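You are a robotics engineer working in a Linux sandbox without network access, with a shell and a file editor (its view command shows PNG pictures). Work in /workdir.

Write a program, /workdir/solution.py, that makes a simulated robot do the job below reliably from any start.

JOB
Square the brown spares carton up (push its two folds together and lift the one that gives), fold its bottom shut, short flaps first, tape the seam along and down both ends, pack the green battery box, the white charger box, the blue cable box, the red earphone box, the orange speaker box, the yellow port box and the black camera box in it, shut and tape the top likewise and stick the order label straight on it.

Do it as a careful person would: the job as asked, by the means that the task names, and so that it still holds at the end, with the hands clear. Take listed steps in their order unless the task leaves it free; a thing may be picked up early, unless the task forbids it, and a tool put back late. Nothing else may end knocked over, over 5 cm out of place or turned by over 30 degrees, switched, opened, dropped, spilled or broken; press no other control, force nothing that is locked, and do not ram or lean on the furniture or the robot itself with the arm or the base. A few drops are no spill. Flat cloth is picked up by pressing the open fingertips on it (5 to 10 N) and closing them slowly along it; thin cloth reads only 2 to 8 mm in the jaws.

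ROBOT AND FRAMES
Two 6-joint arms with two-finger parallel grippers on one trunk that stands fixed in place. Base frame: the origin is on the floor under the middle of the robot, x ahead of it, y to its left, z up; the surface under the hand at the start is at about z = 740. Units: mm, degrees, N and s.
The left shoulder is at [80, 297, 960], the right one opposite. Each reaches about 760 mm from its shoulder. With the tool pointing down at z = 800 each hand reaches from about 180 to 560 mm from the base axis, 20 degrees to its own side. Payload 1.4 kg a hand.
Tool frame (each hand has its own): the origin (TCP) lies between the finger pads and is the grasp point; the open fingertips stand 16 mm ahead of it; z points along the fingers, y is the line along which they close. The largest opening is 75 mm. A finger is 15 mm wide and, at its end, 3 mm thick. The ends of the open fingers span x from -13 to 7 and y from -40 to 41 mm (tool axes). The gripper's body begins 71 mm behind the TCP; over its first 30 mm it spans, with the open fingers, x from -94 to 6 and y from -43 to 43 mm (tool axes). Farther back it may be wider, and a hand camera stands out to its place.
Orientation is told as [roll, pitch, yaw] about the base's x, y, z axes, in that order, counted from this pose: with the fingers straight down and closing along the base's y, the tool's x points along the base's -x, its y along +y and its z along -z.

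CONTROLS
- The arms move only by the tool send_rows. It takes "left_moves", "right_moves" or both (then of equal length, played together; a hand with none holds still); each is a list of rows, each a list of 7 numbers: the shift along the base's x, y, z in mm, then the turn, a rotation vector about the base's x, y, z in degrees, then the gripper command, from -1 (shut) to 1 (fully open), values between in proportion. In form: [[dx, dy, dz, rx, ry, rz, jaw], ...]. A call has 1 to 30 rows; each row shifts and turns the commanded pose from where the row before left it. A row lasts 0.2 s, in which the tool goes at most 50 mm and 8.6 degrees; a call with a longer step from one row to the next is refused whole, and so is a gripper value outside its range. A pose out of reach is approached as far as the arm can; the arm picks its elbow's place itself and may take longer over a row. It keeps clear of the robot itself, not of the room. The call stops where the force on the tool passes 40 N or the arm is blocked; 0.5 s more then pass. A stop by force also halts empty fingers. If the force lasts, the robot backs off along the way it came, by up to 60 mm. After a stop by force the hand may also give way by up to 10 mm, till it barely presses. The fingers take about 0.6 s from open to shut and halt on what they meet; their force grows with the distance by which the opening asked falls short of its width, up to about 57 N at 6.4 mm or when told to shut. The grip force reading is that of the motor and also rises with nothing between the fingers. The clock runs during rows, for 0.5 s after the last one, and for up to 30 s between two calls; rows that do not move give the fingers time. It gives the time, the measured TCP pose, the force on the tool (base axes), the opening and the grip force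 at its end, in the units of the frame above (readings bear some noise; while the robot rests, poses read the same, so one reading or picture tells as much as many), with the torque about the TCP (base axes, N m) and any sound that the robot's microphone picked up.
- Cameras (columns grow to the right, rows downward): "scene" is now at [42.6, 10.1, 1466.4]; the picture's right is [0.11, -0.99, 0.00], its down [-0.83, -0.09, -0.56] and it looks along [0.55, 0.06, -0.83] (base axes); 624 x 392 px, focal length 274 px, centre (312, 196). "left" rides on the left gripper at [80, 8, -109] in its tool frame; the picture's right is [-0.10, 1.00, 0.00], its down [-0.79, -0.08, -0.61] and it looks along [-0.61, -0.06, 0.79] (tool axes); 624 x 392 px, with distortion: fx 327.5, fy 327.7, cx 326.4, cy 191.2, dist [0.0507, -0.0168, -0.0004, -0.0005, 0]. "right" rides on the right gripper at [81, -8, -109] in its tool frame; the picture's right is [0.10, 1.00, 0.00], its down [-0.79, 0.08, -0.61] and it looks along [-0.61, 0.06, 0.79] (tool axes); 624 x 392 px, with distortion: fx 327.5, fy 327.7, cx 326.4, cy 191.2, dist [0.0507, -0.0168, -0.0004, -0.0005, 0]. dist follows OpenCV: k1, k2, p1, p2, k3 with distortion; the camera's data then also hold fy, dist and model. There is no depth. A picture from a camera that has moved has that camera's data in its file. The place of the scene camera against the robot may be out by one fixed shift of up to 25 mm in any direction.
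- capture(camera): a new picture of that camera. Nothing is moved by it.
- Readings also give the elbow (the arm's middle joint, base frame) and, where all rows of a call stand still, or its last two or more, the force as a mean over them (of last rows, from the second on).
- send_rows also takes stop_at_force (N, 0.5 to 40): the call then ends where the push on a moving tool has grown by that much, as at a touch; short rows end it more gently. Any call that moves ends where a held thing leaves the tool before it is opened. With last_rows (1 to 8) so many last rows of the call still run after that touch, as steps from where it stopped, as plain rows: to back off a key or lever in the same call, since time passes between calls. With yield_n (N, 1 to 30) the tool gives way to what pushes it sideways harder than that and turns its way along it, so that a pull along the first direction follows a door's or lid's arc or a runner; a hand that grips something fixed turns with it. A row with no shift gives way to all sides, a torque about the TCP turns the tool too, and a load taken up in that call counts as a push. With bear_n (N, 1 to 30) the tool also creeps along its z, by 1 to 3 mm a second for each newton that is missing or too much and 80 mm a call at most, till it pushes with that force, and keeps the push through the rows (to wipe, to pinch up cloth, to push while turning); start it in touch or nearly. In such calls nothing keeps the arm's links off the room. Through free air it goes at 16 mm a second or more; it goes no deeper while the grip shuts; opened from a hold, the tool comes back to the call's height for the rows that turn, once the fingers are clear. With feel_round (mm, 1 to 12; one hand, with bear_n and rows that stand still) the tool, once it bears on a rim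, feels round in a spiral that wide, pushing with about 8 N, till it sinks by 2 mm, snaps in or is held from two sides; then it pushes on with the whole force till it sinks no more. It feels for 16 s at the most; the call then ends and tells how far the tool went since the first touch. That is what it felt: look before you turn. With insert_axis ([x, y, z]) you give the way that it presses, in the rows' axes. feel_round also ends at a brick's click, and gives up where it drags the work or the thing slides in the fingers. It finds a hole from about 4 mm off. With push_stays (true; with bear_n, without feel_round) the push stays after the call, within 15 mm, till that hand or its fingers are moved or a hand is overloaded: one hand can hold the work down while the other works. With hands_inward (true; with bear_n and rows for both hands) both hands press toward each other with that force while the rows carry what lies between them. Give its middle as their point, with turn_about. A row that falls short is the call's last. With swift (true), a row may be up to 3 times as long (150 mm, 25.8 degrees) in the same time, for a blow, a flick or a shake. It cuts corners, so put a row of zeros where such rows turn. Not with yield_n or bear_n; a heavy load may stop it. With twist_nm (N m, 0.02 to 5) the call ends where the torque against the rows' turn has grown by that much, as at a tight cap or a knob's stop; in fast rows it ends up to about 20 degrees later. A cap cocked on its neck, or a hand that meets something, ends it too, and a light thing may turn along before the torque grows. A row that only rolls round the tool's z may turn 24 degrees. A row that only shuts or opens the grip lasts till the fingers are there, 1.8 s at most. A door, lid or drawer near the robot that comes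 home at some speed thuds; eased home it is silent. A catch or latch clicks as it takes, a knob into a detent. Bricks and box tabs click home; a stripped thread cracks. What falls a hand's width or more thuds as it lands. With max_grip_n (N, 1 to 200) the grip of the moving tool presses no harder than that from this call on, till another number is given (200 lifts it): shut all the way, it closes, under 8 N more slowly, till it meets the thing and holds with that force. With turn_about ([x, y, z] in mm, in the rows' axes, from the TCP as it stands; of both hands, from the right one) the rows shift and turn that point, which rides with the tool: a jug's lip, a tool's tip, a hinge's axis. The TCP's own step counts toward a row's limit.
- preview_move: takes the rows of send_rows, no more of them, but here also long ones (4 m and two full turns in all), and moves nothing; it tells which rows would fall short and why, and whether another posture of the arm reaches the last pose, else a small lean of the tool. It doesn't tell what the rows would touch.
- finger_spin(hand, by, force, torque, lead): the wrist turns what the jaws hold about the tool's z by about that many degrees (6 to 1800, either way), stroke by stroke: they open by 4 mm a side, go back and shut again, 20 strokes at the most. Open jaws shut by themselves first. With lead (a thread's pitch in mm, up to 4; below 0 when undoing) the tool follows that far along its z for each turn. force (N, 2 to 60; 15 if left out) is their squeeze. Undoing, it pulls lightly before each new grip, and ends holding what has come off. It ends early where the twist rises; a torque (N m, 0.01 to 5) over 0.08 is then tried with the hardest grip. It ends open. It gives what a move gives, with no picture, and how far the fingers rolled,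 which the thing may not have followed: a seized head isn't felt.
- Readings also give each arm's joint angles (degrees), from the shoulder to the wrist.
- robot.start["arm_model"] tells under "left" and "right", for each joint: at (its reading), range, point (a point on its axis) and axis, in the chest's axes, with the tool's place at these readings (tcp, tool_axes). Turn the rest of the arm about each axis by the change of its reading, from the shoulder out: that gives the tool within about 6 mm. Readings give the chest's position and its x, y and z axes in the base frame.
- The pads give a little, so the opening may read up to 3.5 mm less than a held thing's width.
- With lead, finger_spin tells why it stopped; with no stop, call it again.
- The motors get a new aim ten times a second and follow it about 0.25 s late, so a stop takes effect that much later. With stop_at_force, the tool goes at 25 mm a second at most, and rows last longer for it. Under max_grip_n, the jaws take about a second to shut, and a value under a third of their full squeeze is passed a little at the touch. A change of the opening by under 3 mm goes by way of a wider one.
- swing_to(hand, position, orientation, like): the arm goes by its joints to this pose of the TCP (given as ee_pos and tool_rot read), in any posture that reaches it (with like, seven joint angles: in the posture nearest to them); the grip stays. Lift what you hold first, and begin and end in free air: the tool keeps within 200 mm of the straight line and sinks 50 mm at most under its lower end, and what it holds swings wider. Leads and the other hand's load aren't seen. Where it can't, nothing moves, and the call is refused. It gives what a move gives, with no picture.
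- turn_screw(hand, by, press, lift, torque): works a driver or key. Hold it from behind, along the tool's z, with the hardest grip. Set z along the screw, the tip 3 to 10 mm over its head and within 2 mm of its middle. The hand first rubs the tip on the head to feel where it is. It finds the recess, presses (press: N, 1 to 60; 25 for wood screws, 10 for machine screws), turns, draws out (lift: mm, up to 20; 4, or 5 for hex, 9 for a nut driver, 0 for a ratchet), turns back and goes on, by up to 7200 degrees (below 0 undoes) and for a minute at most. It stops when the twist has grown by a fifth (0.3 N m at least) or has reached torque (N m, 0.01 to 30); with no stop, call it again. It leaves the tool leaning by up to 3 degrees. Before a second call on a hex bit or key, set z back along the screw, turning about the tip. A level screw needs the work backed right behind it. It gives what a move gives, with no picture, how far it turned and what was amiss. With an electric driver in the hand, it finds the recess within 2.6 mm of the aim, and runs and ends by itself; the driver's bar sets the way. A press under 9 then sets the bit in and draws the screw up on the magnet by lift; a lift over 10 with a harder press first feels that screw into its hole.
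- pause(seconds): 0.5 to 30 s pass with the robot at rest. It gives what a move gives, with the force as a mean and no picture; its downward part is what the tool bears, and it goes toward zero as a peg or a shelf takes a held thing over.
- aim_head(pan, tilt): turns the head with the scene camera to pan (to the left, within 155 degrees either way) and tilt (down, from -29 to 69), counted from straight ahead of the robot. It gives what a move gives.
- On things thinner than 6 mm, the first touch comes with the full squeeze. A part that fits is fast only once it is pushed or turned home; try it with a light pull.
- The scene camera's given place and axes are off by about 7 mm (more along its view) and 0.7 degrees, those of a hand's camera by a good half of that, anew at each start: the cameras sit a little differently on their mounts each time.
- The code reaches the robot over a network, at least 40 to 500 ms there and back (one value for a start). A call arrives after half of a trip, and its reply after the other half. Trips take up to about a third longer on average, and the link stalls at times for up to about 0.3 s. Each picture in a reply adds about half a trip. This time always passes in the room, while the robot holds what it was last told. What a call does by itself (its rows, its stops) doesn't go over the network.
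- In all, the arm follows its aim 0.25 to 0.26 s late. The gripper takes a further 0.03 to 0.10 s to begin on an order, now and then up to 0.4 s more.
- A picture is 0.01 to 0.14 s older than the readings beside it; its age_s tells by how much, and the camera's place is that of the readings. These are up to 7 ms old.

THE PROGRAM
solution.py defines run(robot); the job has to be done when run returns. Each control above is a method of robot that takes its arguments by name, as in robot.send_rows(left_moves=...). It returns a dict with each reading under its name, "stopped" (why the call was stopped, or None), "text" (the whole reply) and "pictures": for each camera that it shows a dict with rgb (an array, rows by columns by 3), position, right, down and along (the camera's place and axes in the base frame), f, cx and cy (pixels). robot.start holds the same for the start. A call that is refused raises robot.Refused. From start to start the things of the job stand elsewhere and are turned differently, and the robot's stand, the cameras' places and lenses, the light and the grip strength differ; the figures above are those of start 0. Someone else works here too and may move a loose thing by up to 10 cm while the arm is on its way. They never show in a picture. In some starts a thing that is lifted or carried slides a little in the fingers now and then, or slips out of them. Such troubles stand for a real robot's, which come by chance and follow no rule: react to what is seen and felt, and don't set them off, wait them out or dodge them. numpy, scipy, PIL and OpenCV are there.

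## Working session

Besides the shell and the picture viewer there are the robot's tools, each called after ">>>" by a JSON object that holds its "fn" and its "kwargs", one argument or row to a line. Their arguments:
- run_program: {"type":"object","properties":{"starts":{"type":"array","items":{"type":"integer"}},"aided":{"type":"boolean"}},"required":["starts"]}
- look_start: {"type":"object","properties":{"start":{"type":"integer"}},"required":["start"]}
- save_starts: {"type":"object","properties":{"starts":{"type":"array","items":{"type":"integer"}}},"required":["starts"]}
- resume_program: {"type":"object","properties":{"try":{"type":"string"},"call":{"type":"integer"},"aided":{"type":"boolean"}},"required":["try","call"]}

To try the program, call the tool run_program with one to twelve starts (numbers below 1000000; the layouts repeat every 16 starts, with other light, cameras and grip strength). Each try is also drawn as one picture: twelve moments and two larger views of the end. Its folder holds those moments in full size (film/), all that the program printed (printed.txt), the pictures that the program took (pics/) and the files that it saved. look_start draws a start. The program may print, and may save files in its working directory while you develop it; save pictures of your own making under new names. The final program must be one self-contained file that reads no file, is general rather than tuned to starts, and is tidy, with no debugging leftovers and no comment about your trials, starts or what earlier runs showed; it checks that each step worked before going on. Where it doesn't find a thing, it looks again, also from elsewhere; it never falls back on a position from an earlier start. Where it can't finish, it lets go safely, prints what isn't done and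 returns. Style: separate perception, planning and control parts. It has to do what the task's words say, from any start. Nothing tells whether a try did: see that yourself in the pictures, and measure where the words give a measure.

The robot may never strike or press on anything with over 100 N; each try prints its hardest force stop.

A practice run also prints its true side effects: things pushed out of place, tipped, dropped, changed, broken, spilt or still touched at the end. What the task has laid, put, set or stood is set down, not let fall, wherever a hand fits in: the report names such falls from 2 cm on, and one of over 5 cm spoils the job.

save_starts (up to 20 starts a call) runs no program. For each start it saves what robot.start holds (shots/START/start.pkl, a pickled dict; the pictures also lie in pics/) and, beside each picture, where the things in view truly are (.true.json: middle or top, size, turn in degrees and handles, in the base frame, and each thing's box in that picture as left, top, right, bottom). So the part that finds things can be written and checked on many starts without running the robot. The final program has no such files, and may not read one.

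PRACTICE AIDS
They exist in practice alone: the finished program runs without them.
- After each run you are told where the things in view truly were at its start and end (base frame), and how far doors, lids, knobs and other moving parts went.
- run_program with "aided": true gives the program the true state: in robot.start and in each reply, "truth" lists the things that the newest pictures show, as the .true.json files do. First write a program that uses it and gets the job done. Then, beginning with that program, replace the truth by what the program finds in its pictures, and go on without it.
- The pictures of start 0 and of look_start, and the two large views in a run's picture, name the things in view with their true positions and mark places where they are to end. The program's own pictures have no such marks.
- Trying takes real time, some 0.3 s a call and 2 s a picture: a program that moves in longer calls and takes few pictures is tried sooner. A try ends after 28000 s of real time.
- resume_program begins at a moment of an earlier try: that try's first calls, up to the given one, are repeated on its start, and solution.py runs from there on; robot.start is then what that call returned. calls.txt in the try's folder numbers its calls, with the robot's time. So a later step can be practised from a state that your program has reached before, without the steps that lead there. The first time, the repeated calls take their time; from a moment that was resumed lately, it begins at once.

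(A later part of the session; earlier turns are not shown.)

```bash
cd /workdir && cat p/g_plan.py
```

```text
# ======================================================================================================
# Planning: choosing postures, places and routes
# ======================================================================================================

def gun_load(grasp):
    return Load(Gun.WEIGHT, grasp.inv()(Gun.MASS_CENTRE), Gun.blocks(grasp.inv()))


def box_load(box, grasp):
    return Load(0.6, grasp.inv().p, [box.at(grasp.inv())])


def best_of(choices, rate, enough=9.0):
    """The first choice that rates high enough, or else the best one; and its rating."""
    best = (None, -np.inf)
    for choice in choices:
        rating = rate(choice)
        if rating > best[1]:
            best = (choice, rating)
        if rating >= enough:
            break
    return best


class Planner:
    """Chooses how each move is made, so that the joints reach and nothing is hit."""

    # For each box, in the order of packing: how far from the carton's middle it is meant to go, along it and across it.
    END = 73
    STOWAGE = {"green": (END, 30), "blue": (END, -31), "yellow": (END, 30), "red": (0, 34), "white": (0, -28), "black": (0, 34), "orange": (0, -28)}
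    ROUTE_ROOM = 25.0

    def __init__(self, world, arms):
        self.world, self.arms = world, arms

    # ---- rating

    def judge(self, touched=(), ignored=(), extra=()):
        """A function that tells how much room (mm) or joint travel (degrees), whichever is less, aims leave a hand.

        The fingers may touch the table and the things named in touched.
        """
        for_fingers = Solids(self.world.obstacles("table", *touched, *ignored) + list(extra))
        for_body, for_guard = Solids(self.world.obstacles(*ignored) + list(extra)), Solids([World.PLATE])

        def ease(hand, aims, load=Load()):
            kin = self.arms[hand].kin
            postures = [kin.inverse(aim.pose) for aim in aims]
            margin = min(kin.margin(q) for q in postures) - 1
            if margin < 0:
                return margin - 20
            balls = [np.vstack([kin.balls(q, aim.jaw), carried(aim.pose, load.balls)]) for q, aim in zip(postures, aims)]
            return min(margin, for_fingers.clearance(np.vstack([b[:FINGER_BALLS] for b in balls])),
                       for_body.clearance(np.vstack([b[FINGER_BALLS:] for b in balls])),
                       for_guard.clearance(np.vstack([carried(aim.pose, GUARD) for aim in aims])) - 3)
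        return ease

    def choose(self, hand, move, choices, states, ease=None):
        """A move with its first arguments bound to the choice that suits all of the states."""
        ease = ease or self.judge(ignored=["carton"])
        choice, rating = best_of(choices, lambda choice: ease(hand, [move(*choice, *state) for state in states]))
        trace("choose", hand, getattr(move, "func", move).__name__, choice, rating)
        if rating < 0:
            raise Failed(f"the {hand} hand has no room for its move")
        return partial(move, *choice)

    # ---- routes

    def route(self, hand, start, goal, jaw, other):
        """Postures that lead a hand from one posture to an aim, clear of the things and of the other arm's balls."""
        arm = self.arms[hand]
        end = arm.kin.inverse(goal.pose)
        if arm.kin.margin(end) < -2:
            raise Failed(f"the {hand} hand cannot reach {goal.pose.p.round()}")
        solids = Solids(self.world.obstacles())

        def room(q):
            balls = arm.balls(q, jaw)
            return min(solids.clearance(balls), between(balls, other) - 10)

        first, last = room(start) - 3, room(end) - 3

        def spare(path):
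            worst = 0.0
            for index in sorted(range(1, len(path) - 1), key=lambda index: index % 4):
                worst = min(worst, room(path[index]) - min(self.ROUTE_ROOM, first + 3 * index, last + 3 * (len(path) - 1 - index)))
                if worst < -20:
                    break
            return worst

        path, rating = best_of((self.spaced(arm.kin, [start, *vias, end]) for vias in self.detours(hand, start, end)), spare, -1.0)
        if rating < -1: trace("route", hand, rating)
        if rating < -15:
            raise Failed(f"the {hand} hand finds no clear way to {goal.pose.p.round()}")
        return path

    def raised(self, hand, q, by):
        """A posture with the hand about so much higher."""
        kin = self.arms[hand].kin
        above = kin.inverse(kin.forward(q).shifted(UP * by))
        return above if kin.margin(above) > 2 else np.clip(q - vec(0, by / 12, by / 8, 0, 0, 0), kin.LOW + 25 * np.eye(6)[2], kin.HIGH)

    def detours(self, hand, start, end):
        """Lists of postures to go by, the plainest first."""
        kin, raised = self.arms[hand].kin, partial(self.raised, hand)
        yield []
        for by in (60, 130, 220):
            yield from ([raised((start + end) / 2, by)], [raised(start, by)], [raised(end, by)], [raised(start, by), raised(end, by)])
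        rest = kin.inverse(resting(hand).pose)
        for by in (60, 150):
            yield [raised(start, by), rest, raised(end, by)]
        chance = np.random.default_rng(0)
        for _ in range(60):
            yield [np.clip(raised(q, 80) + chance.normal(size=6) * (20, 10, 15, 25, 25, 20), kin.LOW + 25, kin.HIGH - 5) for q in (start, end)]

    @staticmethod
    def spaced(kin, corners):
        """Postures along straight lines between the given ones, half a row apart at full speed."""
        path = [corners[0]]
        for a, b in zip(corners, corners[1:]):
            poses = [kin.forward(q) for q in np.linspace(a, b, 4)]
            far, turn = np.max([one.gap(two) for one, two in zip(poses, poses[1:])], axis=0) * 3
            path += list(np.linspace(a, b, 2 + int(max(far / 22, turn / 3.9, np.abs(b - a).max() / 4)))[1:])

    def apart(self, paths):
        """Whether both arms can go their ways at the same time."""
        return all(between(*[self.arms[hand].balls(path[round(share * (len(path) - 1))], OPEN) for hand, path in paths.items()]) > 30
                   for share in np.linspace(0.05, 0.95, 14))

    # ---- looking

    def view(self, hand, target, distance):
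        heading = self.heading(hand, target)
        choices = [(0, pitch, heading + turn, distance + farther)
                   for farther in (0, 60, 120) for pitch in (15, 5, -5, -15, -25, -35) for turn in (0, -40, 40)]
        return self.choose(hand, viewing, choices, [(target,)], lambda *way: self.judge()(*way) / 2)(target)

    def view_from(self, hand, target, distance, direction, angle):
        """A sideways hand's view of a target, from about an angle off a direction."""
        def off(choice):
            return abs(math.degrees(math.acos(unit(viewing(*choice, target).pose(EYE) - target) @ direction)) - angle)
        side = SIDE[hand]
        choices = [(side * roll, pitch, -side * yaw, distance)
                   for roll in range(-30, 61, 15) for pitch in range(-60, 31, 15) for yaw in range(60, 136, 15)]
        return self.choose(hand, viewing, sorted(choices, key=off), [(target,)], lambda *way: self.judge()(*way) / 2)(target)

    def calibration_views(self, hand):
        """Views of the flat carton from postures that differ widely in every joint."""
        side, ease, views = SIDE[hand], self.judge(), []
        for roll, pitch, yaw, distance, aside in ((-35, 10, 0, 340, 60), (-50, 30, 50, 360, 0), (-10, -20, 55, 300, 80),
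                                                  (10, 50, 90, 300, 80), (25, 40, -110, 300, 80), (10, -20, -110, 300, 80)):
            target = self.world.carton.pose.p + (0, side * aside, 0)
            nudges = sorted(itertools.product((0, -12, 12), (0, -12, 12), (0, -15, 15)), key=np.count_nonzero)
            view, rating = best_of((viewing(side * roll + a, pitch + b, side * yaw + c, distance, target) for a, b, c in nudges),
                                   lambda aim: ease(hand, [aim, aim.shifted(-UP * 25)]), 5.0)
            if rating > 1:
                views.append(view)
        return views

    @staticmethod
    def nearer(point):
        return "left" if point[1] > 0 else "right"

    def heading(self, hand, point):
        return atan2(*(point - self.arms[hand].kin.base)[1::-1])

    # ---- the carton

    def work_place(self):
        """The level frame on the table where the carton is worked on, with x along the seam as it is taped."""
        table = self.world.table.p
        x, y = max(420, table[0] - World.TABLE_SIZE[0] / 2 + 140), np.clip(table[1] + 55, -20, 20)
        ease = self.judge(ignored=["carton", "gun", *Box.SIZES])
        heading, grasp = np.interp(x, (420, 490), (-27, -36)), gun_grasp(20, 180)
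        nudges = sorted(itertools.product((0, -12, 15), (0, -15, -30), (0, 4, -4, 8)), key=np.count_nonzero)
        place, rating = best_of((level(x + dx, y + dy, TABLE, heading + turn) for dx, dy, turn in nudges), lambda place: min(
            min(self.stroke_ease(lid, grasp, ease), self.steady(lid, grasp, ease)[1]) for lid in self.lids(place)))
        trace("work", place.p, place.yaw, rating)
        return place

    def open_carton(self):
        """The carton as it is to stand for packing: near the table's edge, where the hands reach down into it."""
        x = max(370, self.world.table.p[0] - World.TABLE_SIZE[0] / 2 + 95)
        return Carton(level(x, -20, TABLE + Carton.LID, 90), flaps=(0, 0, 0, 0, 90, 90, 90, 90))

    @staticmethod
    def lids(work):
        """The carton's upper end at the place of work: upright, and standing on its top flaps."""
        return [work.shifted(UP * (2 * Carton.LID + flaps)) for flaps in (0, Carton.FLAP)]

    def squaring(self, ground, ignored=()):
        """The frame between the places where the folds are pushed, that frame once the walls stand and both hands' moves; and their rating."""
        ease = self.judge(ignored=["carton", *ignored])
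        shift = np.clip(ground.p[1] + 20, 0, 70)

        def rated(along):
            first = ground @ Pose((along, 0, 0))
            last = first @ Pose((0, -shift, 0))
            left = best_of((-10, -25, -35, -45), lambda pitch: ease("left", [
                bracing(pitch, first, 2, 0, 8, 50), bracing(pitch, first, 2, 0, 5), bracing(pitch, first, 2, 0, -25),
                bracing(pitch, last, 95, 0, 0, 20), bracing(pitch, last, 95, 0, 130, 150)]))
            right = best_of(itertools.product((-20, -32), (24, 18)), lambda choice: ease("right", [
                caging(*choice, first, 2, 0, 0, 12, 60), caging(*choice, first, 2, 0, 0, 12), caging(*choice, first, 60),
                caging(*choice, last, 95), caging(*choice, last, 140)]))
            return (first, last, partial(bracing, left[0]), partial(caging, *right[0])), min(left[1], right[1])
        return best_of(map(rated, (0, -12, 25)), lambda plan: plan[1], 6.0)[0]

    def flat_place(self):
        """Where the flat carton has to lie to leave the right hand room beside the gun."""
        places = (self.world.carton.ground @ Pose((0, aside, 0)) for aside in (0, 20, 35, 50, 65))
        return best_of(places, lambda ground: self.squaring(ground, Box.SIZES)[1], 6.0)[0]

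    def carton_slide(self, ground):
        """The left hand's move that draws the flat carton to a place, and the points on it where that begins and ends."""
        points = [frame((0, 60, 6)) for frame in (self.world.carton.ground, ground @ Pose((0, 8, 0)))]
        postures = [(from_rpy(-25, pitch, 0),) for pitch in (0, -12, -25, -40)]
        return self.choose("left", sliding, postures, [(point, 0, high) for point in points for high in (0, 45)]), *points

    def turning(self, goal):
        """The carton's frames and the hands' moves that turn it over toward a place.

        A carton that lies askew, or leaves the hands no room for that, is swivelled there instead: if need be, by its long walls first.
        """
        carton = self.world.carton
        ways = [(swivelling(carton.across, goal), TO_SWIVEL)]
        if not carton.askew:
            ways.insert(0, (tumbling(carton, goal), TO_TIP if carton.stands else TO_RAISE))
        elif carton.stands:
            quarter = math.copysign(90, carton.across.yaw)
            ways.append((swivelling(carton.across.moved(0, 0, -quarter), goal, -quarter / 2), BY_LONG_WALLS))
        for frames, hold in ways:
            with contextlib.suppress(Failed):
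                return frames, self.pinches(frames, hold)
        raise Failed("the hands have no room to turn the carton")

    def pinches(self, frames, hold):
        """For each hand, how it pinches the carton through its frames."""
        if frames[-1][1]:
            pitches = sorted(itertools.product(range(-80, -39, 5), range(-25, 31, 5)), key=lambda pair: abs(pair[1] - pair[0] - 80))
        else:
            pitches = [(pitch, pitch) for pitch in (-20, -35, -5, -50, 10, -65, 25, -80)]
        choices = [(hold, lean, *pair) for pair in pitches for lean in (37, 30, 24)]
        states = [(*frames[0], 0, 35), *frames[::2], frames[-1], (*frames[-1], 0, 35)]
        return {hand: self.choose(hand, partial(pinching, hand), choices, states) for hand in HANDS}

    def short_folds(self, lid):
        states = [(lid, *state) for state in SHORT_FOLD[::2] + SHORT_RELEASE[-1:]]
        return {hand: self.choose(hand, partial(folding_short, hand), [(12,), (17,), (22,), (27,)], states) for hand in HANDS}

    def long_folds(self, lid):
        states = [(lid, 0, 0, 40), (lid, 40), (lid, 90)]
        choices = {"left": [(25, -40), (25, -48)], "right": [(45, -10), (45, -22), (45, 5), (38, -30)]}
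        return {hand: self.choose(hand, partial(folding_long, hand), choices[hand], states) for hand in HANDS}

    def flap_way(self, hand, asides, states):
        """A hand's aims as it leads the carton through states by one of the flaps that stand so far aside."""
        choices = [(aside, pitch) for pitch in (-20, -10, -30, -40, -52) for aside in asides]
        grip = self.choose(hand, gripping_flap, choices, [(*states[0], 45, 50), *states, (*states[-1], 45, 50)])
        return [grip(*state) for state in states]

    def drawing(self, goal):
        """The left hand's way as it brings the carton's lid to a goal by a long flap."""
        aside, lid = (Carton.WIDE + Carton.CARD) / 2, self.world.carton.lid
        return {"left": self.flap_way("left", (-aside, aside), [(lid.toward(goal, share), 0) for share in np.linspace(0, 1, 5)])}

    def truing(self, goal):
        """Both hands' ways as they pull the standing carton square by its short flaps, and to a place."""
        carton = self.world.carton
        first = carton.across.shifted(UP * (Carton.LID - 5))
        states = [(first.toward(level(*goal[:2], first.p[2]), share), carton.slant - share * (carton.slant + math.copysign(4, carton.slant)))
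                  for share in np.linspace(0, 1, 5)]
        return {hand: self.flap_way(hand, [SIDE[hand] * (Carton.LONG + Carton.CARD) / 2], states) for hand in HANDS}

    # ---- the gun and the label

    @staticmethod
    def stroke_ease(lid, grasp, ease):
        return ease("right", stroke(grasp, lid, TAPE_CORNERS), gun_load(grasp))

    def steady(self, lid, grasp, ease=None):
        """How the left hand steadies a lid, out of the way of the gun and the right arm; and its rating."""
        ease = ease or self.judge(ignored=["carton"])
        swept = np.vstack([self.arms["right"].outline(aim, gun_load(grasp)) for aim in stroke(grasp, lid, TAPE_CORNERS)])
        moves = (partial(steadying, lean, pitch, lid) for lean in (38, 50) for pitch in (-20, -32, -44))
        return best_of(moves, lambda move: min(ease("left", [move()]), between(self.arms["left"].outline(move()), swept) - 27))

    def tape_grasp(self, lid, place):
        """The grasp on the gun that suits a stroke over a lid and the place where it lies, and its rating."""
        ease = self.judge(ignored=["carton", "gun"])
        return best_of((gun_grasp(pitch, 180) for pitch in (20, 14)),
                       lambda grasp: min(self.stroke_ease(lid, grasp, ease), ease("right", reaching_gun(place, grasp))), 0.0)

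    def carry_grasp(self, places, ease=None):
        """The grasp that takes the gun from one lying place to another, and its rating."""
        ease = ease or self.judge(ignored=["gun"])
        return best_of((gun_grasp(pitch, 0) for pitch in (30, 20, 10, 0)),
                       lambda grasp: ease("right", [aim for place in places for aim in reaching_gun(place, grasp)]))

    def gun_parking(self, work):
        """Where the gun can lie, turned so that it can be taken for taping, and out of the way of all else."""
        home = self.world.gun
        ease = self.judge(ignored=["gun", "carton", *Box.SIZES], extra=[Block(work, (250, 180, 540))])
        zones = Solids(self.work_zones(work) + [Label.feeder(self.world.feeder), World.leaflet(self.world.board)])
        boxes = Solids(self.world.boxes.values())
        at_label = np.vstack([carried(holding_label(30, self.world.feeder, *state).pose, hand_balls(30)) for state in LABEL_APPROACH])

        def limits(place):
            """The room for the gun and for the two grasps on it, the quickest to work out first."""
            balls = np.vstack([block.balls for block in Gun.blocks(place)])
            bonus = 4 * (boxes.clearance(balls) > 20)
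            yield bonus + min(zones.clearance(balls), Solids(Gun.blocks(place)).clearance(at_label), self.world.on_table(balls[:, :3]), 18) - 5
            yield bonus + ease("right", reaching_gun(place, gun_grasp(20, 180)))
            yield bonus + self.carry_grasp([home, place], ease)[1] + 4

        places = [level(x, home.p[1] + dy, home.p[2], yaw) for x in range(330, 531, 10) for dy in range(-60, 101, 10) for yaw in (80, 92, 68, 56)]
        best, rating = None, 0.0
        for place in sorted(places, key=lambda place: abs(place.p[0] - 450) + abs(place.p[1] + 390) / 2):
            if all(limit > rating for limit in limits(place)):
                best, rating = place, min(limits(place))
        trace("parking", best, rating)
        if best is None:
            raise Failed("there is no room to lay the gun ready")
        return best

    def label_moves(self):
        """Where the label goes in the lid's frame, how the right hand holds it and how the left presses it; and their rating."""
        lid, label, ease = self.world.carton.lid, self.world.feeder, self.judge(touched=["feeder", "carton"])

        def rated(along, skew):
            place = lid @ Pose((along, -42, 0))
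            laying = [holding_label(skew, place, *state) for state in LABEL_LAY + LABEL_LEAVE]
            right = ease("right", [holding_label(skew, label, *state) for state in LABEL_APPROACH + LABEL_LIFT] + laying)
            outline = np.vstack([self.arms["right"].outline(aim) for aim in laying[len(LABEL_LAY) - 1:]])

            def beside(posture):
                aims = [dabbing(*posture, place, *spot) for spot in ((42, 0), (45, 60, 60), (45, -25), (-45, -25))]
                return min(ease("left", aims), between(self.arms["left"].outline(aims[0]), outline) - 3)
            posture, left = best_of([(35, -25), (35, -40), (45, -32), (45, -45), (25, -50), (45, -20), (55, -30)], beside)
            return (lid.inv() @ place, partial(holding_label, skew), partial(dabbing, *posture)), min(left, right)
        return best_of(itertools.starmap(rated, itertools.product((25, 45, 0), (30, 38, 45, 22))), lambda plan: plan[1])[0]

    # ---- the boxes

    @staticmethod
    def work_zones(work):
        """The room on the table that the carton and the gun sweep at the place of work."""
        turning = [Block(level(*work.p, yaw), (265, 195, 200)) for yaw in np.linspace(-90, work.yaw, 5)]
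        return turning + [Block(level(*work.p), (290, 265, 200)), Block(work, (380, 70, 200))]

    @staticmethod
    def squaring_zones(ground, work):
        """The room that the fingers need beside the flat carton, and the carton on its way to the place of work."""
        sweep = [Block(ground.toward(level(*work.p), share), (285, 260, 200)) for share in (0.3, 0.6)]
        return sweep + [span(ground, (-45, 35), (-340, 165), (0, 100))]

    def stowing(self, name, hand):
        """The best places for a box in the upright carton.  Each hand reaches the end that is away from its own side."""
        meant = np.multiply(self.STOWAGE[name], (SIDE[hand], 1))
        rated = []
        for spot in itertools.product((self.END * SIDE[hand], *range(-24, 25, 4)), (meant[1], *range(-45, 46, 15))):
            box, room = self.stowed(name, spot)
            rated.append((min(room, 13) - np.linalg.norm(spot - meant) / 10, box))
        best = max(rating for rating, _ in rated)
        return [box.at(self.world.carton.lid @ box.pose) for rating, box in sorted(rated, key=lambda pair: -pair[0])[:2] if rating > best - 1]

    def stowed(self, name, spot):
        """A box at a spot in the lid's frame, on the bottom or on another box.

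        Also tells how many mm it has to spare: beside it, under the short flaps as they are bent in, and before it would tip.
        """
        half, packed = np.divide(Box.SIZES[name], 2), list(self.world.packed.values())
        gaps = [(np.abs(spot - box.pose.p[:2]) - half[:2] - np.ptp(box.corners, axis=0)[:2] / 2).max() for box in packed]
        under = max((box for box, gap in zip(packed, gaps) if gap < 0), key=lambda box: box.top[2], default=None)
        bottom = under.top[2] if under else Carton.CARD * (1 + (abs(spot[0]) > 30)) - 2 * Carton.LID
        to_wall = vec(Carton.LONG, Carton.WIDE) / 2 - np.abs(spot) - half[:2]
        below_hinge = -1.5 * Carton.CARD - bottom - 2 * half[2]
        rooms = [gap for box, gap in zip(packed, gaps) if box.top[2] > bottom + 3]
        rooms += [to_wall[1] - 12, max(below_hinge - 54, math.hypot(to_wall[0], below_hinge) - Carton.FLAP + 4), below_hinge - 18]
        if under:
            rooms.append((under.size / 2 - np.abs(under.pose.inv()((*spot, 0))))[:2].min() - 8)
        return Box(name, Pose((*spot, bottom + half[2]))), min(rooms)

    def packing(self, box):
        """The hand, the grasp, the place in the upright carton and the way there for a box; None if it cannot be taken as it lies."""
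        carton = self.world.carton
        ease = self.judge(ignored=["carton", box.name], extra=Carton(carton.pose).panels()[:8])
        hand = self.nearer(box.pose.p)

        def choices():
            for stowed in self.stowing(box.name, hand):
                pitches = (35, 30, 40) if abs(carton.lid.inv()(stowed.pose.p)[0]) > 50 else (0, 6, -6)
                for pitch, turn in itertools.product(pitches, (0, 180)):
                    grasp, place = box_grasp(box, turn, pitch), stowed.at(stowed.pose.moved(0, 0, turn + 90 - 90 * SIDE[hand]))
                    if ease(hand, reaching(box, grasp)) > 3:
                        for last, first in itertools.product((0, 6, 12), (12, 22, 32)):
                            yield hand, grasp, place, lowering(first, last, place, grasp, carton.lid)
        plan, rating = best_of(choices(), lambda plan: ease(hand, plan[3]), 3.5)
        return plan if rating > -3 else None

    def foreseen(self, name, gun):
        """A planner for the time when the named box is to be packed."""
        world, order = copy.copy(self.world), list(self.STOWAGE)
        world.carton, world.gun = self.open_carton(), gun
        world.boxes = {other: box for other, box in world.boxes.items() if other in order[order.index(name):]}
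        return Planner(world, self.arms)

    def grasps(self, box):
        """The hands and grasps that can take a box as it lies, the surest first."""
        ease = self.judge(ignored=[box.name])
        hands = [hand for hand in HANDS if box.pose.p[1] * SIDE[hand] > -120]
        for skews, pitch in itertools.product(((0,), (-14, 14), (-27, 27), (-38, 38)), (0, 15, 28, 38, 47, -15)):
            for skew, turn, hand in itertools.product(skews, (0, 180, 90, 270), hands):
                grasp = box_grasp(box, turn + skew, pitch)
                if box_width(box, grasp) < OPEN - 9 and ease(hand, reaching(box, grasp)) > 3:
                    yield hand, grasp

    def within_reach(self, box):
        """Whether a box can be taken, if need be after it has been drawn nearer."""
        if any(self.grasps(box)):
            return True
        slide = self.slide(box)
        return slide is not None and any(self.grasps(slide[-1]))

    def lane(self, box):
        """The room in front of a box through which it is reached, or drawn nearer."""
        return span(level(*box.pose.p, self.heading(self.nearer(box.pose.p + (0, 50, 0)), box.pose.p)), (-170, 30), (-55, 55), (-50, 50))

    def restaging(self, box, zones, later):
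        """The hand, the grasp, a place outside the zones and the way there, for a box that the planner later has to pack; or None."""
        ease = self.judge(ignored=[box.name])
        by_pitch = itertools.groupby(self.grasps(box), lambda found: round(found[1].R[2, 2], 2))
        grasps = [found for _, alike in itertools.islice(by_pitch, 4) for found in itertools.islice(alike, 3)]
        lanes = [self.lane(other) for other in self.world.boxes.values()
                 if other.name != box.name and min(np.linalg.norm(other.pose.p - arm.kin.base) for arm in self.arms.values()) > 600]
        for suits, spared in ((later.packing, lanes), (later.packing, []), (lambda place: zones and any(later.grasps(place)), [])):
            for hand, grasp in grasps:
                for place in itertools.islice(self.free_places(box, hand, grasp, zones + spared), 300):
                    way = reaching(place, grasp, 16)
                    if ease(hand, way) > 4 and suits(place):
                        return hand, grasp, place, way
        return None

    def free_places(self, box, hand, grasp, zones):
        """A box at places on the table that leave room round it, the handiest first."""
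        x, y = World.TABLE_SIZE[:2] / 2 - 30
        spots = self.world.table(grid((-x, x), (-y, y), box.size[2] / 2, 44).reshape(-1, 3))
        away = np.linalg.norm((spots - self.arms[hand].kin.base)[:, :2], axis=1)
        things = Solids(self.world.obstacles("table", *Box.SIZES) + zones
                        + [Block(other.pose, other.size + 28) for other in self.world.boxes.values() if other.name != box.name])
        rated = []
        for spot, far in zip(spots[away < 640], away[away < 640]):
            room = things.clearance(np.array([(*spot, box.size[1] / 2)]))
            if room > 10:
                rated.append((abs(far - 400) - 4 * min(room, 50), tuple(spot)))
        for (_, spot), turn in itertools.product(sorted(rated), (0, -35, 35, -70, 70)):
            place = box.at(level(*spot, self.heading(hand, vec(*spot)) + turn - atan2(-grasp.R[0, 1], grasp.R[1, 1])))
            if things.clearance(place.balls) > 10:
                yield place

    def slide(self, box):
        """The hand, its move and the place to which a box that cannot be taken is drawn: if it may be, one where it can.  Or None."""
        slides = itertools.islice(self.slides(box), 12)
        return best_of(slides, lambda slide: any(self.grasps(slide[-1])), 1)[0]

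    def slides(self, box):
        ease, things = self.judge(ignored=[box.name]), Solids(self.world.obstacles("table", box.name))
        nearer, least = self.nearer(box.pose.p + (0, 50, 0)), min(things.clearance(box.balls) - 1, 20)
        pulls = sorted(itertools.product(range(30, 151, 20), range(-105, 106, 15)), key=lambda pull: -pull[0] * (0.3 + cos(pull[1])))
        for hand in (nearer, OTHER[nearer]):
            heading = self.heading(hand, box.pose.p)
            postures = [from_rpy(0, -pitch, heading + turn) @ rot_z(spin)
                        for turn in (0, -25, 25, -50, 50) for pitch in (25, 35, 45, 52, 58, 65, 15) for spin in (90, -90)]
            postures = [R for R in postures if ease(hand, [sliding(R, box.top, 0, high) for high in (0, 45)]) > 0]
            for far, turn in pulls if postures else ():
                way = [box.at(box.pose.shifted(rot_z(heading + turn) @ (-far * share, 0, 0))) for share in np.linspace(0, 1, 6)]
                if min(things.clearance(stage.balls) for stage in way) > least and self.world.on_table(way[-1].corners) > 10:
                    points = np.linspace(*slide_points(box, way[-1]), 3)
                    R, rating = best_of(postures, lambda R: ease(hand, [sliding(R, point) for point in points]))
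                    if rating > 0:
                        yield hand, partial(sliding, R), way[-1]

    def retreat(self, hand, start, jaw, other):
        """The aims of the short way that best frees a hand from the things and from the other arm's balls."""
        arm, solids = self.arms[hand], Solids(self.world.obstacles())
        pose = arm.kin.forward(start)
        ways = (UP / 2 - pose.R[:, 2], UP, UP + (0, SIDE[hand], 0))
        ends = [arm.kin.inverse(pose.shifted(unit(way) * far)) for far in (60, 130, 210) for way in ways]

        def room(q):
            balls = arm.balls(q, jaw)
            return min(solids.clearance(balls), between(balls, other) - 20)
        end, _ = best_of([q for q in ends if arm.kin.margin(q) > -2] + [self.raised(hand, start, 60)], room, 15.0)
        return [Aim(arm.kin.forward(q), jaw) for q in self.spaced(arm.kin, [start, end])]
```

```bash
cd /workdir && cat p/b_robot.py
```

```text
# ======================================================================================================
# Models of the robot
# ======================================================================================================

TIP = vec(-3, 0, 16)
EYE = vec(80, 0, -109)
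FINGER_BALLS = 56
OPEN = 75.0
# The corners of the gripper and its camera have to keep further from the robot's body than from other things.
GUARD = np.array([(x, y, -80, 22) for x in (-88, 0) for y in (-43, 43)] + [(80, 0, -118, 36)], float)
LASH = vec(0.14, 0.02, 0.02, 0.05, 0.2, 0.1)


def finger_corners(jaw, side):
    inner = side * jaw / 2
    outer, root = inner + side * 3, inner + side * 25
    return np.array([(5, inner, 16), (5, outer, 16), (-11, inner, 16), (-11, outer, 16), (7, root, -50),
                     (-30, root, -50), (7, root, -70), (-50, root, -70), (-90, inner, -70), (7, inner, -70)], float)


@lru_cache(maxsize=None)
def hand_balls(jaw):
    """Balls that outline a hand with its camera, in its tool frame.  The first FINGER_BALLS outline the fingers."""
    fingers = []
    body = [((-44, 0, -110, 29), (-44, 0, -166, 31), 3), ((20, 0, -95, 8), (80, 0, -118, 20), 4),
            ((-84, -18, -100, 13), (-84, 18, -100, 13), 3)]
    for side in (-1, 1):
        c = np.c_[finger_corners(jaw, side), np.zeros(10)]
        fingers += [(c[1], c[4], 8), (c[3], c[5], 8), (c[2], c[8], 12)]
        body += [((-91, side * 34, -80, 10), (1, side * 34, -80, 10), 7), (c[6], c[7], 5)]
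    return np.vstack([np.linspace(*row) for row in fingers + body])


def slack(q, lead):
    """How far the links lag behind their motors, by play and by weight; lead tells which way each joint last moved."""
    pitch = q[1] + q[2] + q[3] - 180
    return LASH * lead + vec(0, 0, 0, 0.5 * sin(pitch), 0.2 * cos(pitch) * sin(q[4] - 90), 0)


class Errors:
    """How an arm and its camera truly lie against what the readings tell.

    The values are the joints' offsets (6), a shift of the whole arm (3) and the camera's slip on its mount (6).
    """

    SPREAD = vec(0.7, 0.4, 0.4, 2.5, 2.5, 2.5, 2.5, 2.5, 1, 4, 4, 5, 0.3, 0.3, 0.3)

    def __init__(self, values=np.zeros(15)):
        self.offset, self.shift = values[:6], values[6:9]
        self.slip = Pose(values[9:12], from_rotvec(values[12:]))


class Kinematics:
    """The six joints of one arm, with their angles as the motors count them."""

    LOW = vec(-148, -88, 2, -88, 2, -118)
    HIGH = vec(173, 118, 175, 88, 178, 118)
    UPPER, FORE, FORE_BEND, WRIST = 264.0, math.hypot(245, 60), atan2(60, 245), 74.0
    TCP = vec(44.0, 0.0, 166.3)
    ALONG_LINKS = np.vstack([np.linspace((1, 0, 0, 0), (0, 1, 0, 0), 7), np.linspace((0, 0, 1, 0), (0, 0, 0, 1), 3)])

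    def __init__(self, hand, errors=Errors()):
        self.side, self.offset = SIDE[hand], errors.offset
        self.base = vec(60.0, 300.0 * self.side, 960.0) + errors.shift

    def chain(self, q):
        """A point on each joint's axis, these axes, and the tool pose."""
        q = q + self.offset
        turn = rot_z(-self.side * q[0])
        shoulder = self.base + turn[:, 0] * 20
        elbow = shoulder + turn @ rot_y(q[1])[:, 2] * self.UPPER
        wrist = elbow + turn @ rot_y(q[1] + q[2] - self.FORE_BEND)[:, 2] * self.FORE
        pitched = turn @ rot_y(q[1] + q[2] + q[3] - 180)
        knuckle = wrist - pitched[:, 2] * self.WRIST
        R = pitched @ rot_x(self.side * (q[4] - 90)) @ rot_z(self.side * q[5]) @ TOOL_DOWN
        points = [self.base, shoulder, elbow, wrist, knuckle, knuckle]
        axes = [-self.side * UP, *[turn[:, 1]] * 3, self.side * pitched[:, 0], -self.side * R[:, 2]]
        return np.array(points), np.array(axes), Pose(knuckle + R @ self.TCP, R)

    def forward(self, q):
        return self.chain(q)[2]

    def inverse(self, pose):
        """The joint angles for a tool pose.  For one that is a little too far, the arm is stretched; beyond that, None."""
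        knuckle = pose.p - pose.R @ self.TCP - self.base
        heading = atan2(knuckle[1], knuckle[0])
        M = rot_z(-heading) @ pose.R @ TOOL_DOWN
        pitch = atan2(M[0, 2], M[2, 2])
        swing = atan2(-M[1, 2], math.hypot(M[0, 2], M[2, 2]))
        out = math.hypot(knuckle[0], knuckle[1]) - 20 + self.WRIST * sin(pitch)
        up = knuckle[2] + self.WRIST * cos(pitch)
        bend = (out ** 2 + up ** 2 - self.UPPER ** 2 - self.FORE ** 2) / (2 * self.UPPER * self.FORE)
        if not -1 < bend < 1.09:
            return None
        bend = math.degrees(math.acos(min(bend, cos(6))))
        shoulder = atan2(out, up) - atan2(self.FORE * sin(bend), self.UPPER + self.FORE * cos(bend))
        elbow = bend + self.FORE_BEND
        return vec(-self.side * heading, shoulder, elbow, wrap(pitch + 180 - shoulder - elbow),
                   90 + self.side * swing, self.side * atan2(M[1, 0], M[1, 1])) - self.offset

    def margin(self, q):
        """How many degrees the joints have left, or how many mm the arm's reach."""
        if q is None:
            return -90.0
        return min((q - self.LOW).min(), (self.HIGH - q).min(), (self.UPPER + self.FORE) * (1 - cos((q[2] - self.FORE_BEND) / 2)) - 1)

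    def balls(self, q, jaw):
        """Balls that outline the hand, the forearm and the wrist."""
        points, axes, tool = self.chain(q)
        elbow, wrist, knuckle = points[2:5]
        ends = np.array([(*elbow, 40), (*wrist, 40), (*wrist, 30), (*(knuckle + 60 * self.side * axes[4]), 30)])
        return np.vstack([carried(tool, hand_balls(round(jaw))), self.ALONG_LINKS @ ends])

    def parts(self, q, jaw):
        """Convex bodies that take in all of the arm that may hide something from a camera."""
        points, axes, tool = self.chain(q)
        shoulder, elbow, wrist, knuckle = points[1:5]
        links = ((shoulder, elbow, 45), (elbow, wrist, 45), (wrist, knuckle + 60 * self.side * axes[4], 32))
        hand = (((-100, 12), (-46, 46), (-112, -70)), ((-76, -12), (-32, 32), (-198, -90)), ((0, 108), (-32, 32), (-145, -85)))
        return ([tool(finger_corners(jaw + 4, side) * (1.1, 1, 1) - (0, 2 * side, 0)) for side in (-1, 1)]
                + [span(tool, *ranges).corners for ranges in hand] + [np.vstack([a + CUBE * r, b + CUBE * r]) for a, b, r in links])


class Load:
    """What a hand holds, in its tool frame."""

    def __init__(self, weight=0.0, centre=TIP, blocks=()):
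        self.weight, self.centre, self.blocks = weight, centre, blocks
        self.balls = np.vstack([np.zeros((0, 4))] + [block.balls for block in blocks])


class Aim:
    """Where a hand is to be, how far open, and with what force it is to push at which point of its tool frame."""

    def __init__(self, pose, jaw=0.0, push=(0, 0, 0), at=TIP):
        self.pose, self.jaw, self.push, self.at = pose, jaw, np.array(push, float), at

    def toward(self, other, share):
        blend = [a + share * (b - a) for a, b in ((self.jaw, other.jaw), (self.push, other.push), (self.at, other.at))]
        return Aim(self.pose.toward(other.pose, share), *blend)

    def shifted(self, by):
        return Aim(self.pose.shifted(by), self.jaw, at=self.at)

    def opened(self, jaw):
        return Aim(self.pose, jaw, self.push, self.at)

    def pushing(self, push):
        return Aim(self.pose, self.jaw, push, self.at)


def touch(point, R, push=(0, 0, 0), jaw=0.0, finger=0):
    """The aim with axes R that has the middle between the fingertips, or one of them (-1 or 1), at a point."""
    at = TIP + (0, finger * jaw / 2, 0)
    return Aim(Pose(point - R @ at, R), jaw, push, at)


class ArmModel:
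    """An arm as it truly is, with its soft joints and what it holds."""

    STIFFNESS = vec(80, 80, 80, 10, 10, 10)
    FLEX = vec(0, 0, 0, 1, 1, 1)

    def __init__(self, hand):
        self.hand, self.errors, self.kin, self.load = hand, Errors(), Kinematics(hand), Load()

    def levers(self, q, at):
        """The torque (N m) on each joint for a newton along each axis at a point of the tool."""
        points, axes, tool = self.kin.chain(q)
        return np.cross(axes, tool(at) - points) / 1000

    def burden(self, q):
        return self.levers(q, self.load.centre) @ UP * self.load.weight

    def give(self, q, aim):
        """By how many degrees the joints give way to an aim's push and the load."""
        if not self.load.weight and not aim.push.any():
            return np.zeros(6)
        torque = self.levers(q, aim.at) @ aim.push + self.burden(q)
        return np.degrees(torque / self.STIFFNESS) + self.FLEX * torque

    def balls(self, q, jaw):
        return np.vstack([self.kin.balls(q, jaw), carried(self.kin.forward(q), self.load.balls)])

    def outline(self, aim, load=Load()):
        """The balls of the arm and a load at an aim; for one out of reach, those of the hand alone."""
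        q = self.kin.inverse(aim.pose)
        arm = carried(aim.pose, hand_balls(round(aim.jaw))) if q is None else self.kin.balls(q, aim.jaw)
        return np.vstack([arm, carried(aim.pose, load.balls)])
```

```bash
cd /workdir && cat p/i_job.py | sed -n 1,420p
```

```text
# ======================================================================================================
# The job
# ======================================================================================================

class Worker:
    """The robot's plain skills: getting about, looking, and taking things up and putting them down."""

    HEAD_AIMS = ((-5, 58), (15, 55), (-25, 55))
    BOX_GRIP, FULL_GRIP = 30, 200

    def __init__(self, robot):
        self.rig, self.world = Rig(robot), World()
        self.arms = self.rig.arms
        self.planner = Planner(self.world, self.arms)
        self.tints, self.scene_slip = {}, Pose()
        self.taken_from = {}

    # ---- getting about

    def travel(self, rest=0, **goals):
        """Bring hands to aims through free air: together if they can, or else in the order given."""
        balls = {hand: arm.balls(arm.wanted, arm.width) for hand, arm in self.arms.items()}
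        paths = {}
        for hand, goal in goals.items():
            arm = self.arms[hand]
            if max(arm.aim.pose.gap(goal.pose)) > 0.5 or arm.aim.jaw != goal.jaw:
                paths[hand] = self.planner.route(hand, arm.wanted, goal, max(arm.width, goal.jaw), balls[OTHER[hand]])
                balls[hand] = arm.balls(paths[hand][-1], goal.jaw)
        for group in [paths] if len(paths) == 2 and self.planner.apart(paths) else [{hand: paths[hand]} for hand in paths]:
            self.rig.follow(group, {hand: goal.jaw for hand, goal in goals.items()}, rest)

    def go_alone(self, hand, goal):
        """Bring one hand to a halt at an aim, with the other at rest."""
        self.travel(3, **{OTHER[hand]: resting(OTHER[hand]), hand: goal})

    def rest(self):
        self.travel(3, **{hand: resting(hand) for hand in HANDS})

    def withdraw(self):
        """Come to rest from wherever a step broke off."""
        hands = sorted(HANDS, key=lambda hand: len(self.arms[hand].load.blocks))
        for order in (hands, hands[::-1], hands):
            try:
                return self.draw_back(order)
            except Failed as trouble:
                print(f"While drawing back, {trouble}.")
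        raise Failed("the hands cannot be drawn back")

    def draw_back(self, hands):
        """Ease off, get clear, lay down what is held where it came from, and rest."""
        for hand, arm in self.arms.items():
            if arm.load.blocks and arm.width < 5:
                arm.load = Load()
            if not arm.load.blocks and arm.aim.jaw < arm.width - 1:
                self.rig.jaws(hand, min(arm.width + 12, OPEN))
        with contextlib.suppress(Failed):
            self.rig.move(**{hand: Aim(arm.pose, arm.aim.jaw) for hand, arm in self.arms.items()})
        for hand in hands:
            arm, other = self.arms[hand], self.arms[OTHER[hand]]
            self.rig.move(speed=80, **{hand: self.planner.retreat(hand, arm.wanted, arm.aim.jaw, other.balls(other.wanted, other.width))})
        for hand in sorted(hands, key=lambda hand: len(self.arms[hand].load.blocks)):
            if hand in self.rig.adrift:
                self.rig.anchor(hand)
            if self.arms[hand].load.blocks:
                self.put(hand, self.taken_from[hand])
            self.travel(3, **{hand: resting(hand)})
            self.rig.anchor(hand)

    # ---- looking

    def look(self, name):
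        picture = self.rig.picture(name)
        if name in self.arms:
            arm = self.arms[name]
            camera = HandShot(picture, name, arm.mount, arm.lead, arm.width)
            camera.pose = camera.place(arm.errors)
        else:
            camera = Camera(picture)
            camera.pose = camera.pose @ self.scene_slip
        camera.tint = self.tints.get(name, camera.tint)
        return camera.without([part for hand, arm in self.arms.items() if hand != name for part in arm.kin.parts(arm.angles, arm.width)], 7)

    def look_from_rest(self):
        self.rest()
        return [self.look(name) for name in ("scene", *HANDS)]

    def look_closely(self, hand, target, distance):
        self.go_alone(hand, self.planner.view(hand, target, distance))
        return self.look(hand)

    def look_round(self, hands=HANDS):
        """Pictures of the table, one by one as they are needed: by the head, and then from over each part of it."""
        self.rest()
        yield self.look("scene")
        for hand in hands:
            for x, y in ((-170, 330), (50, 330), (30, 60), (-200, 60)):
                yield self.look_closely(hand, self.world.table((x, y * SIDE[hand], 0)), 420)

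    def calibrate(self):
        """Find the flat carton and the table, and by them the errors of the arms and the cameras."""
        world = self.world
        self.rest()
        self.scene_slip = Pose()
        for pan, tilt in self.HEAD_AIMS:
            self.rig.aim_head(pan, tilt)
            scene = self.look("scene")
            scene.tint = self.tints["scene"] = table_tint(scene)
            ground = find_flat_carton(scene)
            if ground is not None:
                break
        else:
            raise Failed("the flat carton is not to be seen")
        scene.tint = self.tints["scene"] = tint_round(scene, ground)
        world.carton, world.table = Carton.lying(ground, Carton.FLAT), find_table(scene, ground)
        world.board = find_board(scene, world.table)
        shots = {hand: [] for hand in HANDS}
        for hand in HANDS:
            for view in self.planner.calibration_views(hand):
                self.go_alone(hand, view)
                shots[hand].append(self.look(hand))
            self.tints[hand] = card_tint(shots[hand], ground)
            for shot in shots[hand]:
                shot.tint = self.tints[hand]
        calibration = Calibration(scene, shots, ground, world.table)
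        trace("calibration", [len(s) for s in shots.values()], calibration.quality, calibration)
        if calibration.quality < 0.75:
            raise Failed("the pictures of the carton do not agree")
        ground, world.table, place, errors = calibration.unpack(calibration.x)
        world.carton, self.scene_slip = Carton.lying(ground, Carton.FLAT), calibration.first[2].inv() @ place
        for hand, arm in self.arms.items():
            arm.correct(errors[hand])

    def seek(self, what, find, hands=HANDS):
        """What find makes of the first picture round the table in which it finds anything."""
        for camera in self.look_round(hands):
            found = find(camera)
            if found:
                return found
        raise Failed(f"{what} is not to be seen")

    def seek_gun(self):
        near = self.world.table @ Pose((-100, -250, Gun.LYING))
        self.world.gun = self.seek("the tape gun", lambda camera: find_gun(
            [camera.without(self.world.carton.parts())], near, 260, range(-40, 131, 8)), HANDS[::-1])

    def seek_label(self):
        near, leaflet = self.world.table @ level(100, -300, Label.FEEDER_HIGH, -40), World.leaflet(self.world.board).corners
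        self.world.feeder = self.seek("the label", lambda camera: find_label(camera.without([leaflet]), near, 160, range(-60, 61, 5)), ["right"])

    def seek_boxes(self, names):
        def find(camera):
            self.world.boxes.update(find_boxes(camera, self.world, [name for name in names if name not in self.world.boxes]))
            return all(name in self.world.boxes for name in names)
        try:
            self.seek("a box", find)
        finally:
            self.world.missed.clear()

    def box(self, name):
        """A box on the table, which is looked for if its place is not known."""
        if name not in self.world.boxes:
            self.seek_boxes([name])
        return self.world.boxes[name]

    def see_box(self, hand, expected, reach):
        """Note where a hand's camera shows a box that is expected before it.  Returns the box, or None."""
        score, box = find_box(self.look(hand), expected, reach)
        trace("box", (score, box))
        self.world.boxes[box.name] = box
        if score < 0.4:
            del self.world.boxes[box.name]
            self.world.missed.append(expected)
        return self.world.boxes.get(box.name)

    def see_carton(self, *guesses):
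        """Find the carton, which is much like one of the guesses.  Returns the pictures."""
        cameras, guesses = self.look_from_rest(), list(guesses or [self.world.carton])
        wider = [Carton(guess.pose.moved(0, 0, turn), corner, guess.flaps).on_table() for guess in guesses
                 for turn in (0, 45, -45, 90) for corner in (guess.corner, 50, 65, 118)[:4 if guess.flaps.max() < 60 else 1]]
        for first, tried, reach in ((0, guesses, 120), (0, wider, 200), (1, wider, 200), (2, wider, 200)):
            carton = find_carton(cameras[first:] + cameras[:first], tried, reach)
            if carton is not None:
                self.world.carton = carton
                return cameras
        raise Failed("the carton is not to be seen as it should be")

    def check_carton(self):
        """Make sure that the carton is still where it was last seen."""
        if has_moved(self.look("scene"), self.world.carton):
            raise Failed("the carton has moved")

    # ---- taking and putting

    def take(self, hand, way, widths, load, grip):
        """Go down a way, grip a thing of one of the widths at its end, and lift it."""
        self.rig.move(speed=70, rest=2, **{hand: way[:-1]})
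        trace("over", hand)
        self.arms[hand].trim()
        self.rig.move(speed=25, rest=1, **{hand: way[-1]})
        if np.abs(np.subtract(widths, self.rig.jaws(hand, 0.0, grip))).min() > 6:
            self.rig.jaws(hand, way[-1].jaw)
            raise Failed(f"the {hand} hand has missed its grasp")
        trace("took", hand, widths)
        self.arms[hand].load, self.taken_from[hand] = load, way
        self.rig.move(speed=90, **{hand: [way[-1].shifted(UP * 15).opened(0), way[0].opened(0)]})

    def put(self, hand, way):
        """Carry what is held to the start of a way, set it down at its end, and come back open."""
        arm, shut = self.arms[hand], [aim.opened(0) for aim in way]
        self.travel(**{hand: shut[0]})
        self.rig.move(speed=100, **{hand: shut[1:-1]})
        for aside in ((0, 0, 0), (0, 12, 0), (0, -12, 0), (-10, 0, 0), (10, 0, 0), (0, 0, 0)):
            if self.lower(hand, shut[-2].shifted(aside), shut[-1].shifted(aside)):
                break
        else:
            self.rig.move(speed=40, **{hand: arm.aim.shifted(UP * (arm.miss[2] - 4))})
        trace("put", aside, hand)
        arm.load = Load()
        if arm.width < 10:
            raise Failed(f"the {hand} hand has lost what it held")
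        self.rig.move(rest=3, **{hand: [arm.aim, arm.aim, arm.aim.opened(way[-1].jaw)]})
        self.rig.move(speed=40, **{hand: way[-2].shifted(aside)})
        self.rig.move(speed=100, **{hand: way[-3::-1]})

    def lower(self, hand, over, down):
        """Lower what is held.  Returns whether it gets down, and does not come to rest on something else."""
        arm = self.arms[hand]
        self.rig.move(speed=60, rest=2, **{hand: [over, down.shifted(UP * 8)]})
        trace("lowered", hand)
        if arm.miss[2] < 13:
            arm.trim()
        self.rig.move(speed=25, **{hand: down})
        return arm.miss[2] < 13

    def take_box(self, name, plan):
        """Take up a box as plan(box) tells.  Returns that plan, or None if there is none."""
        for _ in range(4):
            planned = self.box(name)
            chosen = plan(planned)
            if chosen is None:
                return None
            hand, grasp, *_ = chosen
            self.go_alone(hand, reaching(planned, grasp)[0])
            box = self.see_box(hand, planned, 30)
            if box and max(box.pose.gap(planned.pose)) < 15:
                del self.world.boxes[name]
                self.take(hand, reaching(box, grasp), [box_width(box, grasp), *box.size], box_load(box, grasp), self.BOX_GRIP)
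                return chosen
        raise Failed(f"the {name} box is never where it was seen")

    def take_gun(self, grasp):
        """Take up the gun with the right hand."""
        self.travel(3, right=reaching_gun(self.world.gun, grasp)[0])
        cameras = [self.look(name).without(self.world.carton.parts()) for name in ("scene", "right")]
        gun = find_gun(cameras, self.world.gun, 20, (-4, 0, 4))
        moved = gun is None or max(gun.gap(self.world.gun)) > 15
        self.world.gun = None
        if moved:
            raise Failed("the gun has moved")
        self.take("right", reaching_gun(gun, grasp), [Gun.HANDLE - 2], gun_load(grasp), self.FULL_GRIP)

    def put_gun(self, grasp, place):
        self.put("right", reaching_gun(place, grasp))
        self.world.gun = place


class Job(Worker):
    """The steps of the job.  Each one checks its outcome, and can be begun again if it fails."""

    TRIES = 4

    def __init__(self, robot):
        super().__init__(robot)
        self.work = self.gun_home = self.gun_parking = None

    def steps(self):
        def closing(end):
            return [(f"fold the short flaps of the {end}", self.fold_short),
                    (f"turn the {end}'s seam to the gun", lambda: self.draw(self.work)), (f"shut and tape the {end}", self.tape)]
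        return [("calibrate the arms and cameras", self.calibrate), ("find the things", self.survey), ("clear the place of work", self.clear),
                ("square the carton up", self.square), ("stand the carton bottom up", partial(self.stand, -1)), *closing("bottom"),
                ("stand the carton upright", partial(self.stand, 1)),
                ("draw the carton near", lambda: self.draw(self.planner.open_carton().lid)),
                *[(f"pack the {name} box", partial(self.pack, name)) for name in Planner.STOWAGE], *closing("top"),
                ("stick the label on", self.label), ("put the tape gun back", self.put_gun_back)]

    def run(self):
        """Take the steps in their order.  If one cannot be done, all that is still done is to put the gun back."""
        undone = []
        for index, (name, step) in enumerate(self.steps()):
            if trace("step", self, index, name): continue
            if undone and step != self.put_gun_back:
                undone.append(name)
                continue
            try:
                self.attempt(step)
            except Exception as trouble:
                print(f"Stopped at step {index + 1}, as {trouble}.")
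                undone.append(name)
        print(f"Not done: {'; '.join(undone)}." if undone else "The order is packed, taped and labelled.")

    def attempt(self, step):
        """Try a step until it works.  Whatever goes wrong, the hands let go safely and come to rest."""
        for done in range(self.TRIES):
            try:
                if done and self.work is not None:
                    self.take_stock()
                return step()
            except Exception as trouble:
                trace("failed", trouble)
                print(f"Drawing back, as {trouble}.")
                self.withdraw()
                if done + 1 == self.TRIES:
                    raise

    def take_stock(self):
        """See where the carton and the gun have got to.  Long flaps that are not taped spring up."""
        carton = self.world.carton
        sprung = [carton.folded(90, 90, angle, angle) for angle in (25, 52) if carton.stands and carton.flaps[carton.upper][0] > 60]
        self.see_carton(carton, *sprung)
        self.seek_gun()

    # ---- getting ready

    def survey(self):
        self.rest()
        self.world.board = find_board(self.look("scene"), self.world.table)
        self.seek_gun()
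        self.seek_label()
        self.seek_boxes(Box.SIZES)
        self.work, self.gun_home = self.planner.work_place(), self.world.gun
        self.gun_parking = self.planner.gun_parking(self.work)

    def zones(self):
        """The room on the table that has to stay clear of boxes."""
        zones = Planner.work_zones(self.work) + [Block(self.planner.open_carton().pose, (265, 200, 200))]
        zones += [Block(block.pose, block.size + 20) for block in Gun.blocks(self.gun_parking)]
        return zones + Planner.squaring_zones(self.planner.flat_place(), self.work)

    def clear(self):
        """Move each box that would be in the way, or could not be reached once the carton stands."""
        for box in sorted(self.world.boxes.values(), key=lambda box: box.pose.p[0]):
            self.attempt(partial(self.clear_away, box.name))

    def clear_away(self, name):
        zones = self.zones()
        for _ in range(4):
            box, later = self.box(name), self.planner.foreseen(name, self.gun_parking)
            if Solids(zones).clearance(box.balls) > 0 and later.within_reach(box) or not self.shift(box, zones, later):
                return

    def shift(self, box, zones, later):
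        """Put a box in a better place, or draw it nearer.  Returns whether there was any way to."""
        trace("shifting", box)
        chosen = self.take_box(box.name, lambda box: self.planner.restaging(box, zones, later))
        if chosen:
            hand, _, place, way = chosen
            self.put(hand, way)
        else:
            chosen = self.planner.slide(self.box(box.name))
            trace("slide", chosen and chosen[::2])
            if chosen is None:
                return False
            hand, on_top, place = chosen
            box = self.box(box.name)
            self.go_alone(hand, on_top(box.top, 0, 45))
            seen = self.see_box(hand, box, 30)
            if seen and np.linalg.norm(seen.top - box.top) < 25:
                self.slide(hand, on_top, *slide_points(seen, place))
        self.rig.pause(0.5)
        self.see_box(hand, place, 120)
        return True

    def slide(self, hand, on_top, start, end, press=5.5, drag=1.0):
        """Draw a thing over the table with the fingertips."""
        self.rig.move(speed=40, rest=2, **{hand: on_top(start, 0, 12)})
        self.arms[hand].trim()
        self.rig.move(speed=40, **{hand: [on_top(start, force) for force in (1, 3, press, press)]})
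        trace("pressed", hand)
        self.rig.move(speed=40, rest=1, **{hand: on_top(end).pushing(drag * unit(end - start) - press * UP)})
        trace("slid", hand)
        self.rig.move(speed=70, **{hand: [on_top(end, press / 2), on_top(end), on_top(end, 0, 45)]})

    # ---- squaring and turning the carton

    def make_room(self):
        """Draw the flat carton away from the gun, if it lies too close to it."""
        for _ in range(3):
            place = self.planner.flat_place()
            if self.world.carton.corner > 12 or place.gap(self.world.carton.ground)[0] < 1:
                return
            on_top, start, end = self.planner.carton_slide(place)
            self.go_alone("left", on_top(start, 0, 45))
            self.slide("left", on_top, start, end, 8.0, 4.0)
            self.see_carton()

    def square(self, creased=False):
        """Raise the walls of the lying carton.  New card springs back, so unless it is creased it is held well past square for a while."""
        self.make_room()
        carton = self.world.carton
        (first, last, brace, cage), rating = self.planner.squaring(carton.ground)
        trace("squaring", brace.args, cage.args, carton.ground.inv()(first.p), rating)
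        if rating < -3:
            raise Failed("the hands have no room at the carton's folds")
        if carton.corner < 60:
            self.push_folds(first, last, brace, cage)
            begin, top = 95, 135
        else:
            last, begin, top = first, carton.corner - 5, 142
            self.go_alone("right", cage(last, begin, 0, 0, 0, 45))
            self.rig.move(right=cage(last, begin))
        top, wait = (112, 2) if creased else (top, 20)
        self.rig.move(speed=60, right=[cage(last, corner, np.interp(corner, (95, 125), (3, 0)), np.interp(corner, (100, 140), (8, 4)))
                                       for corner in np.linspace(begin, top, 5)])
        trace("overbent", "right")
        self.rig.pause(wait)
        corners = np.linspace(top, max(top - 50, 85), 6)[1:]
        self.rig.move(speed=60, right=[cage(last, corner, 0, max(3 - (top - corner) / 12, 0)) for corner in corners]
                      + [cage(last, corners[-1], 0, 0, 30, 50)])
        self.world.carton = Carton.lying(last @ first.inv() @ carton.ground, 90)
```

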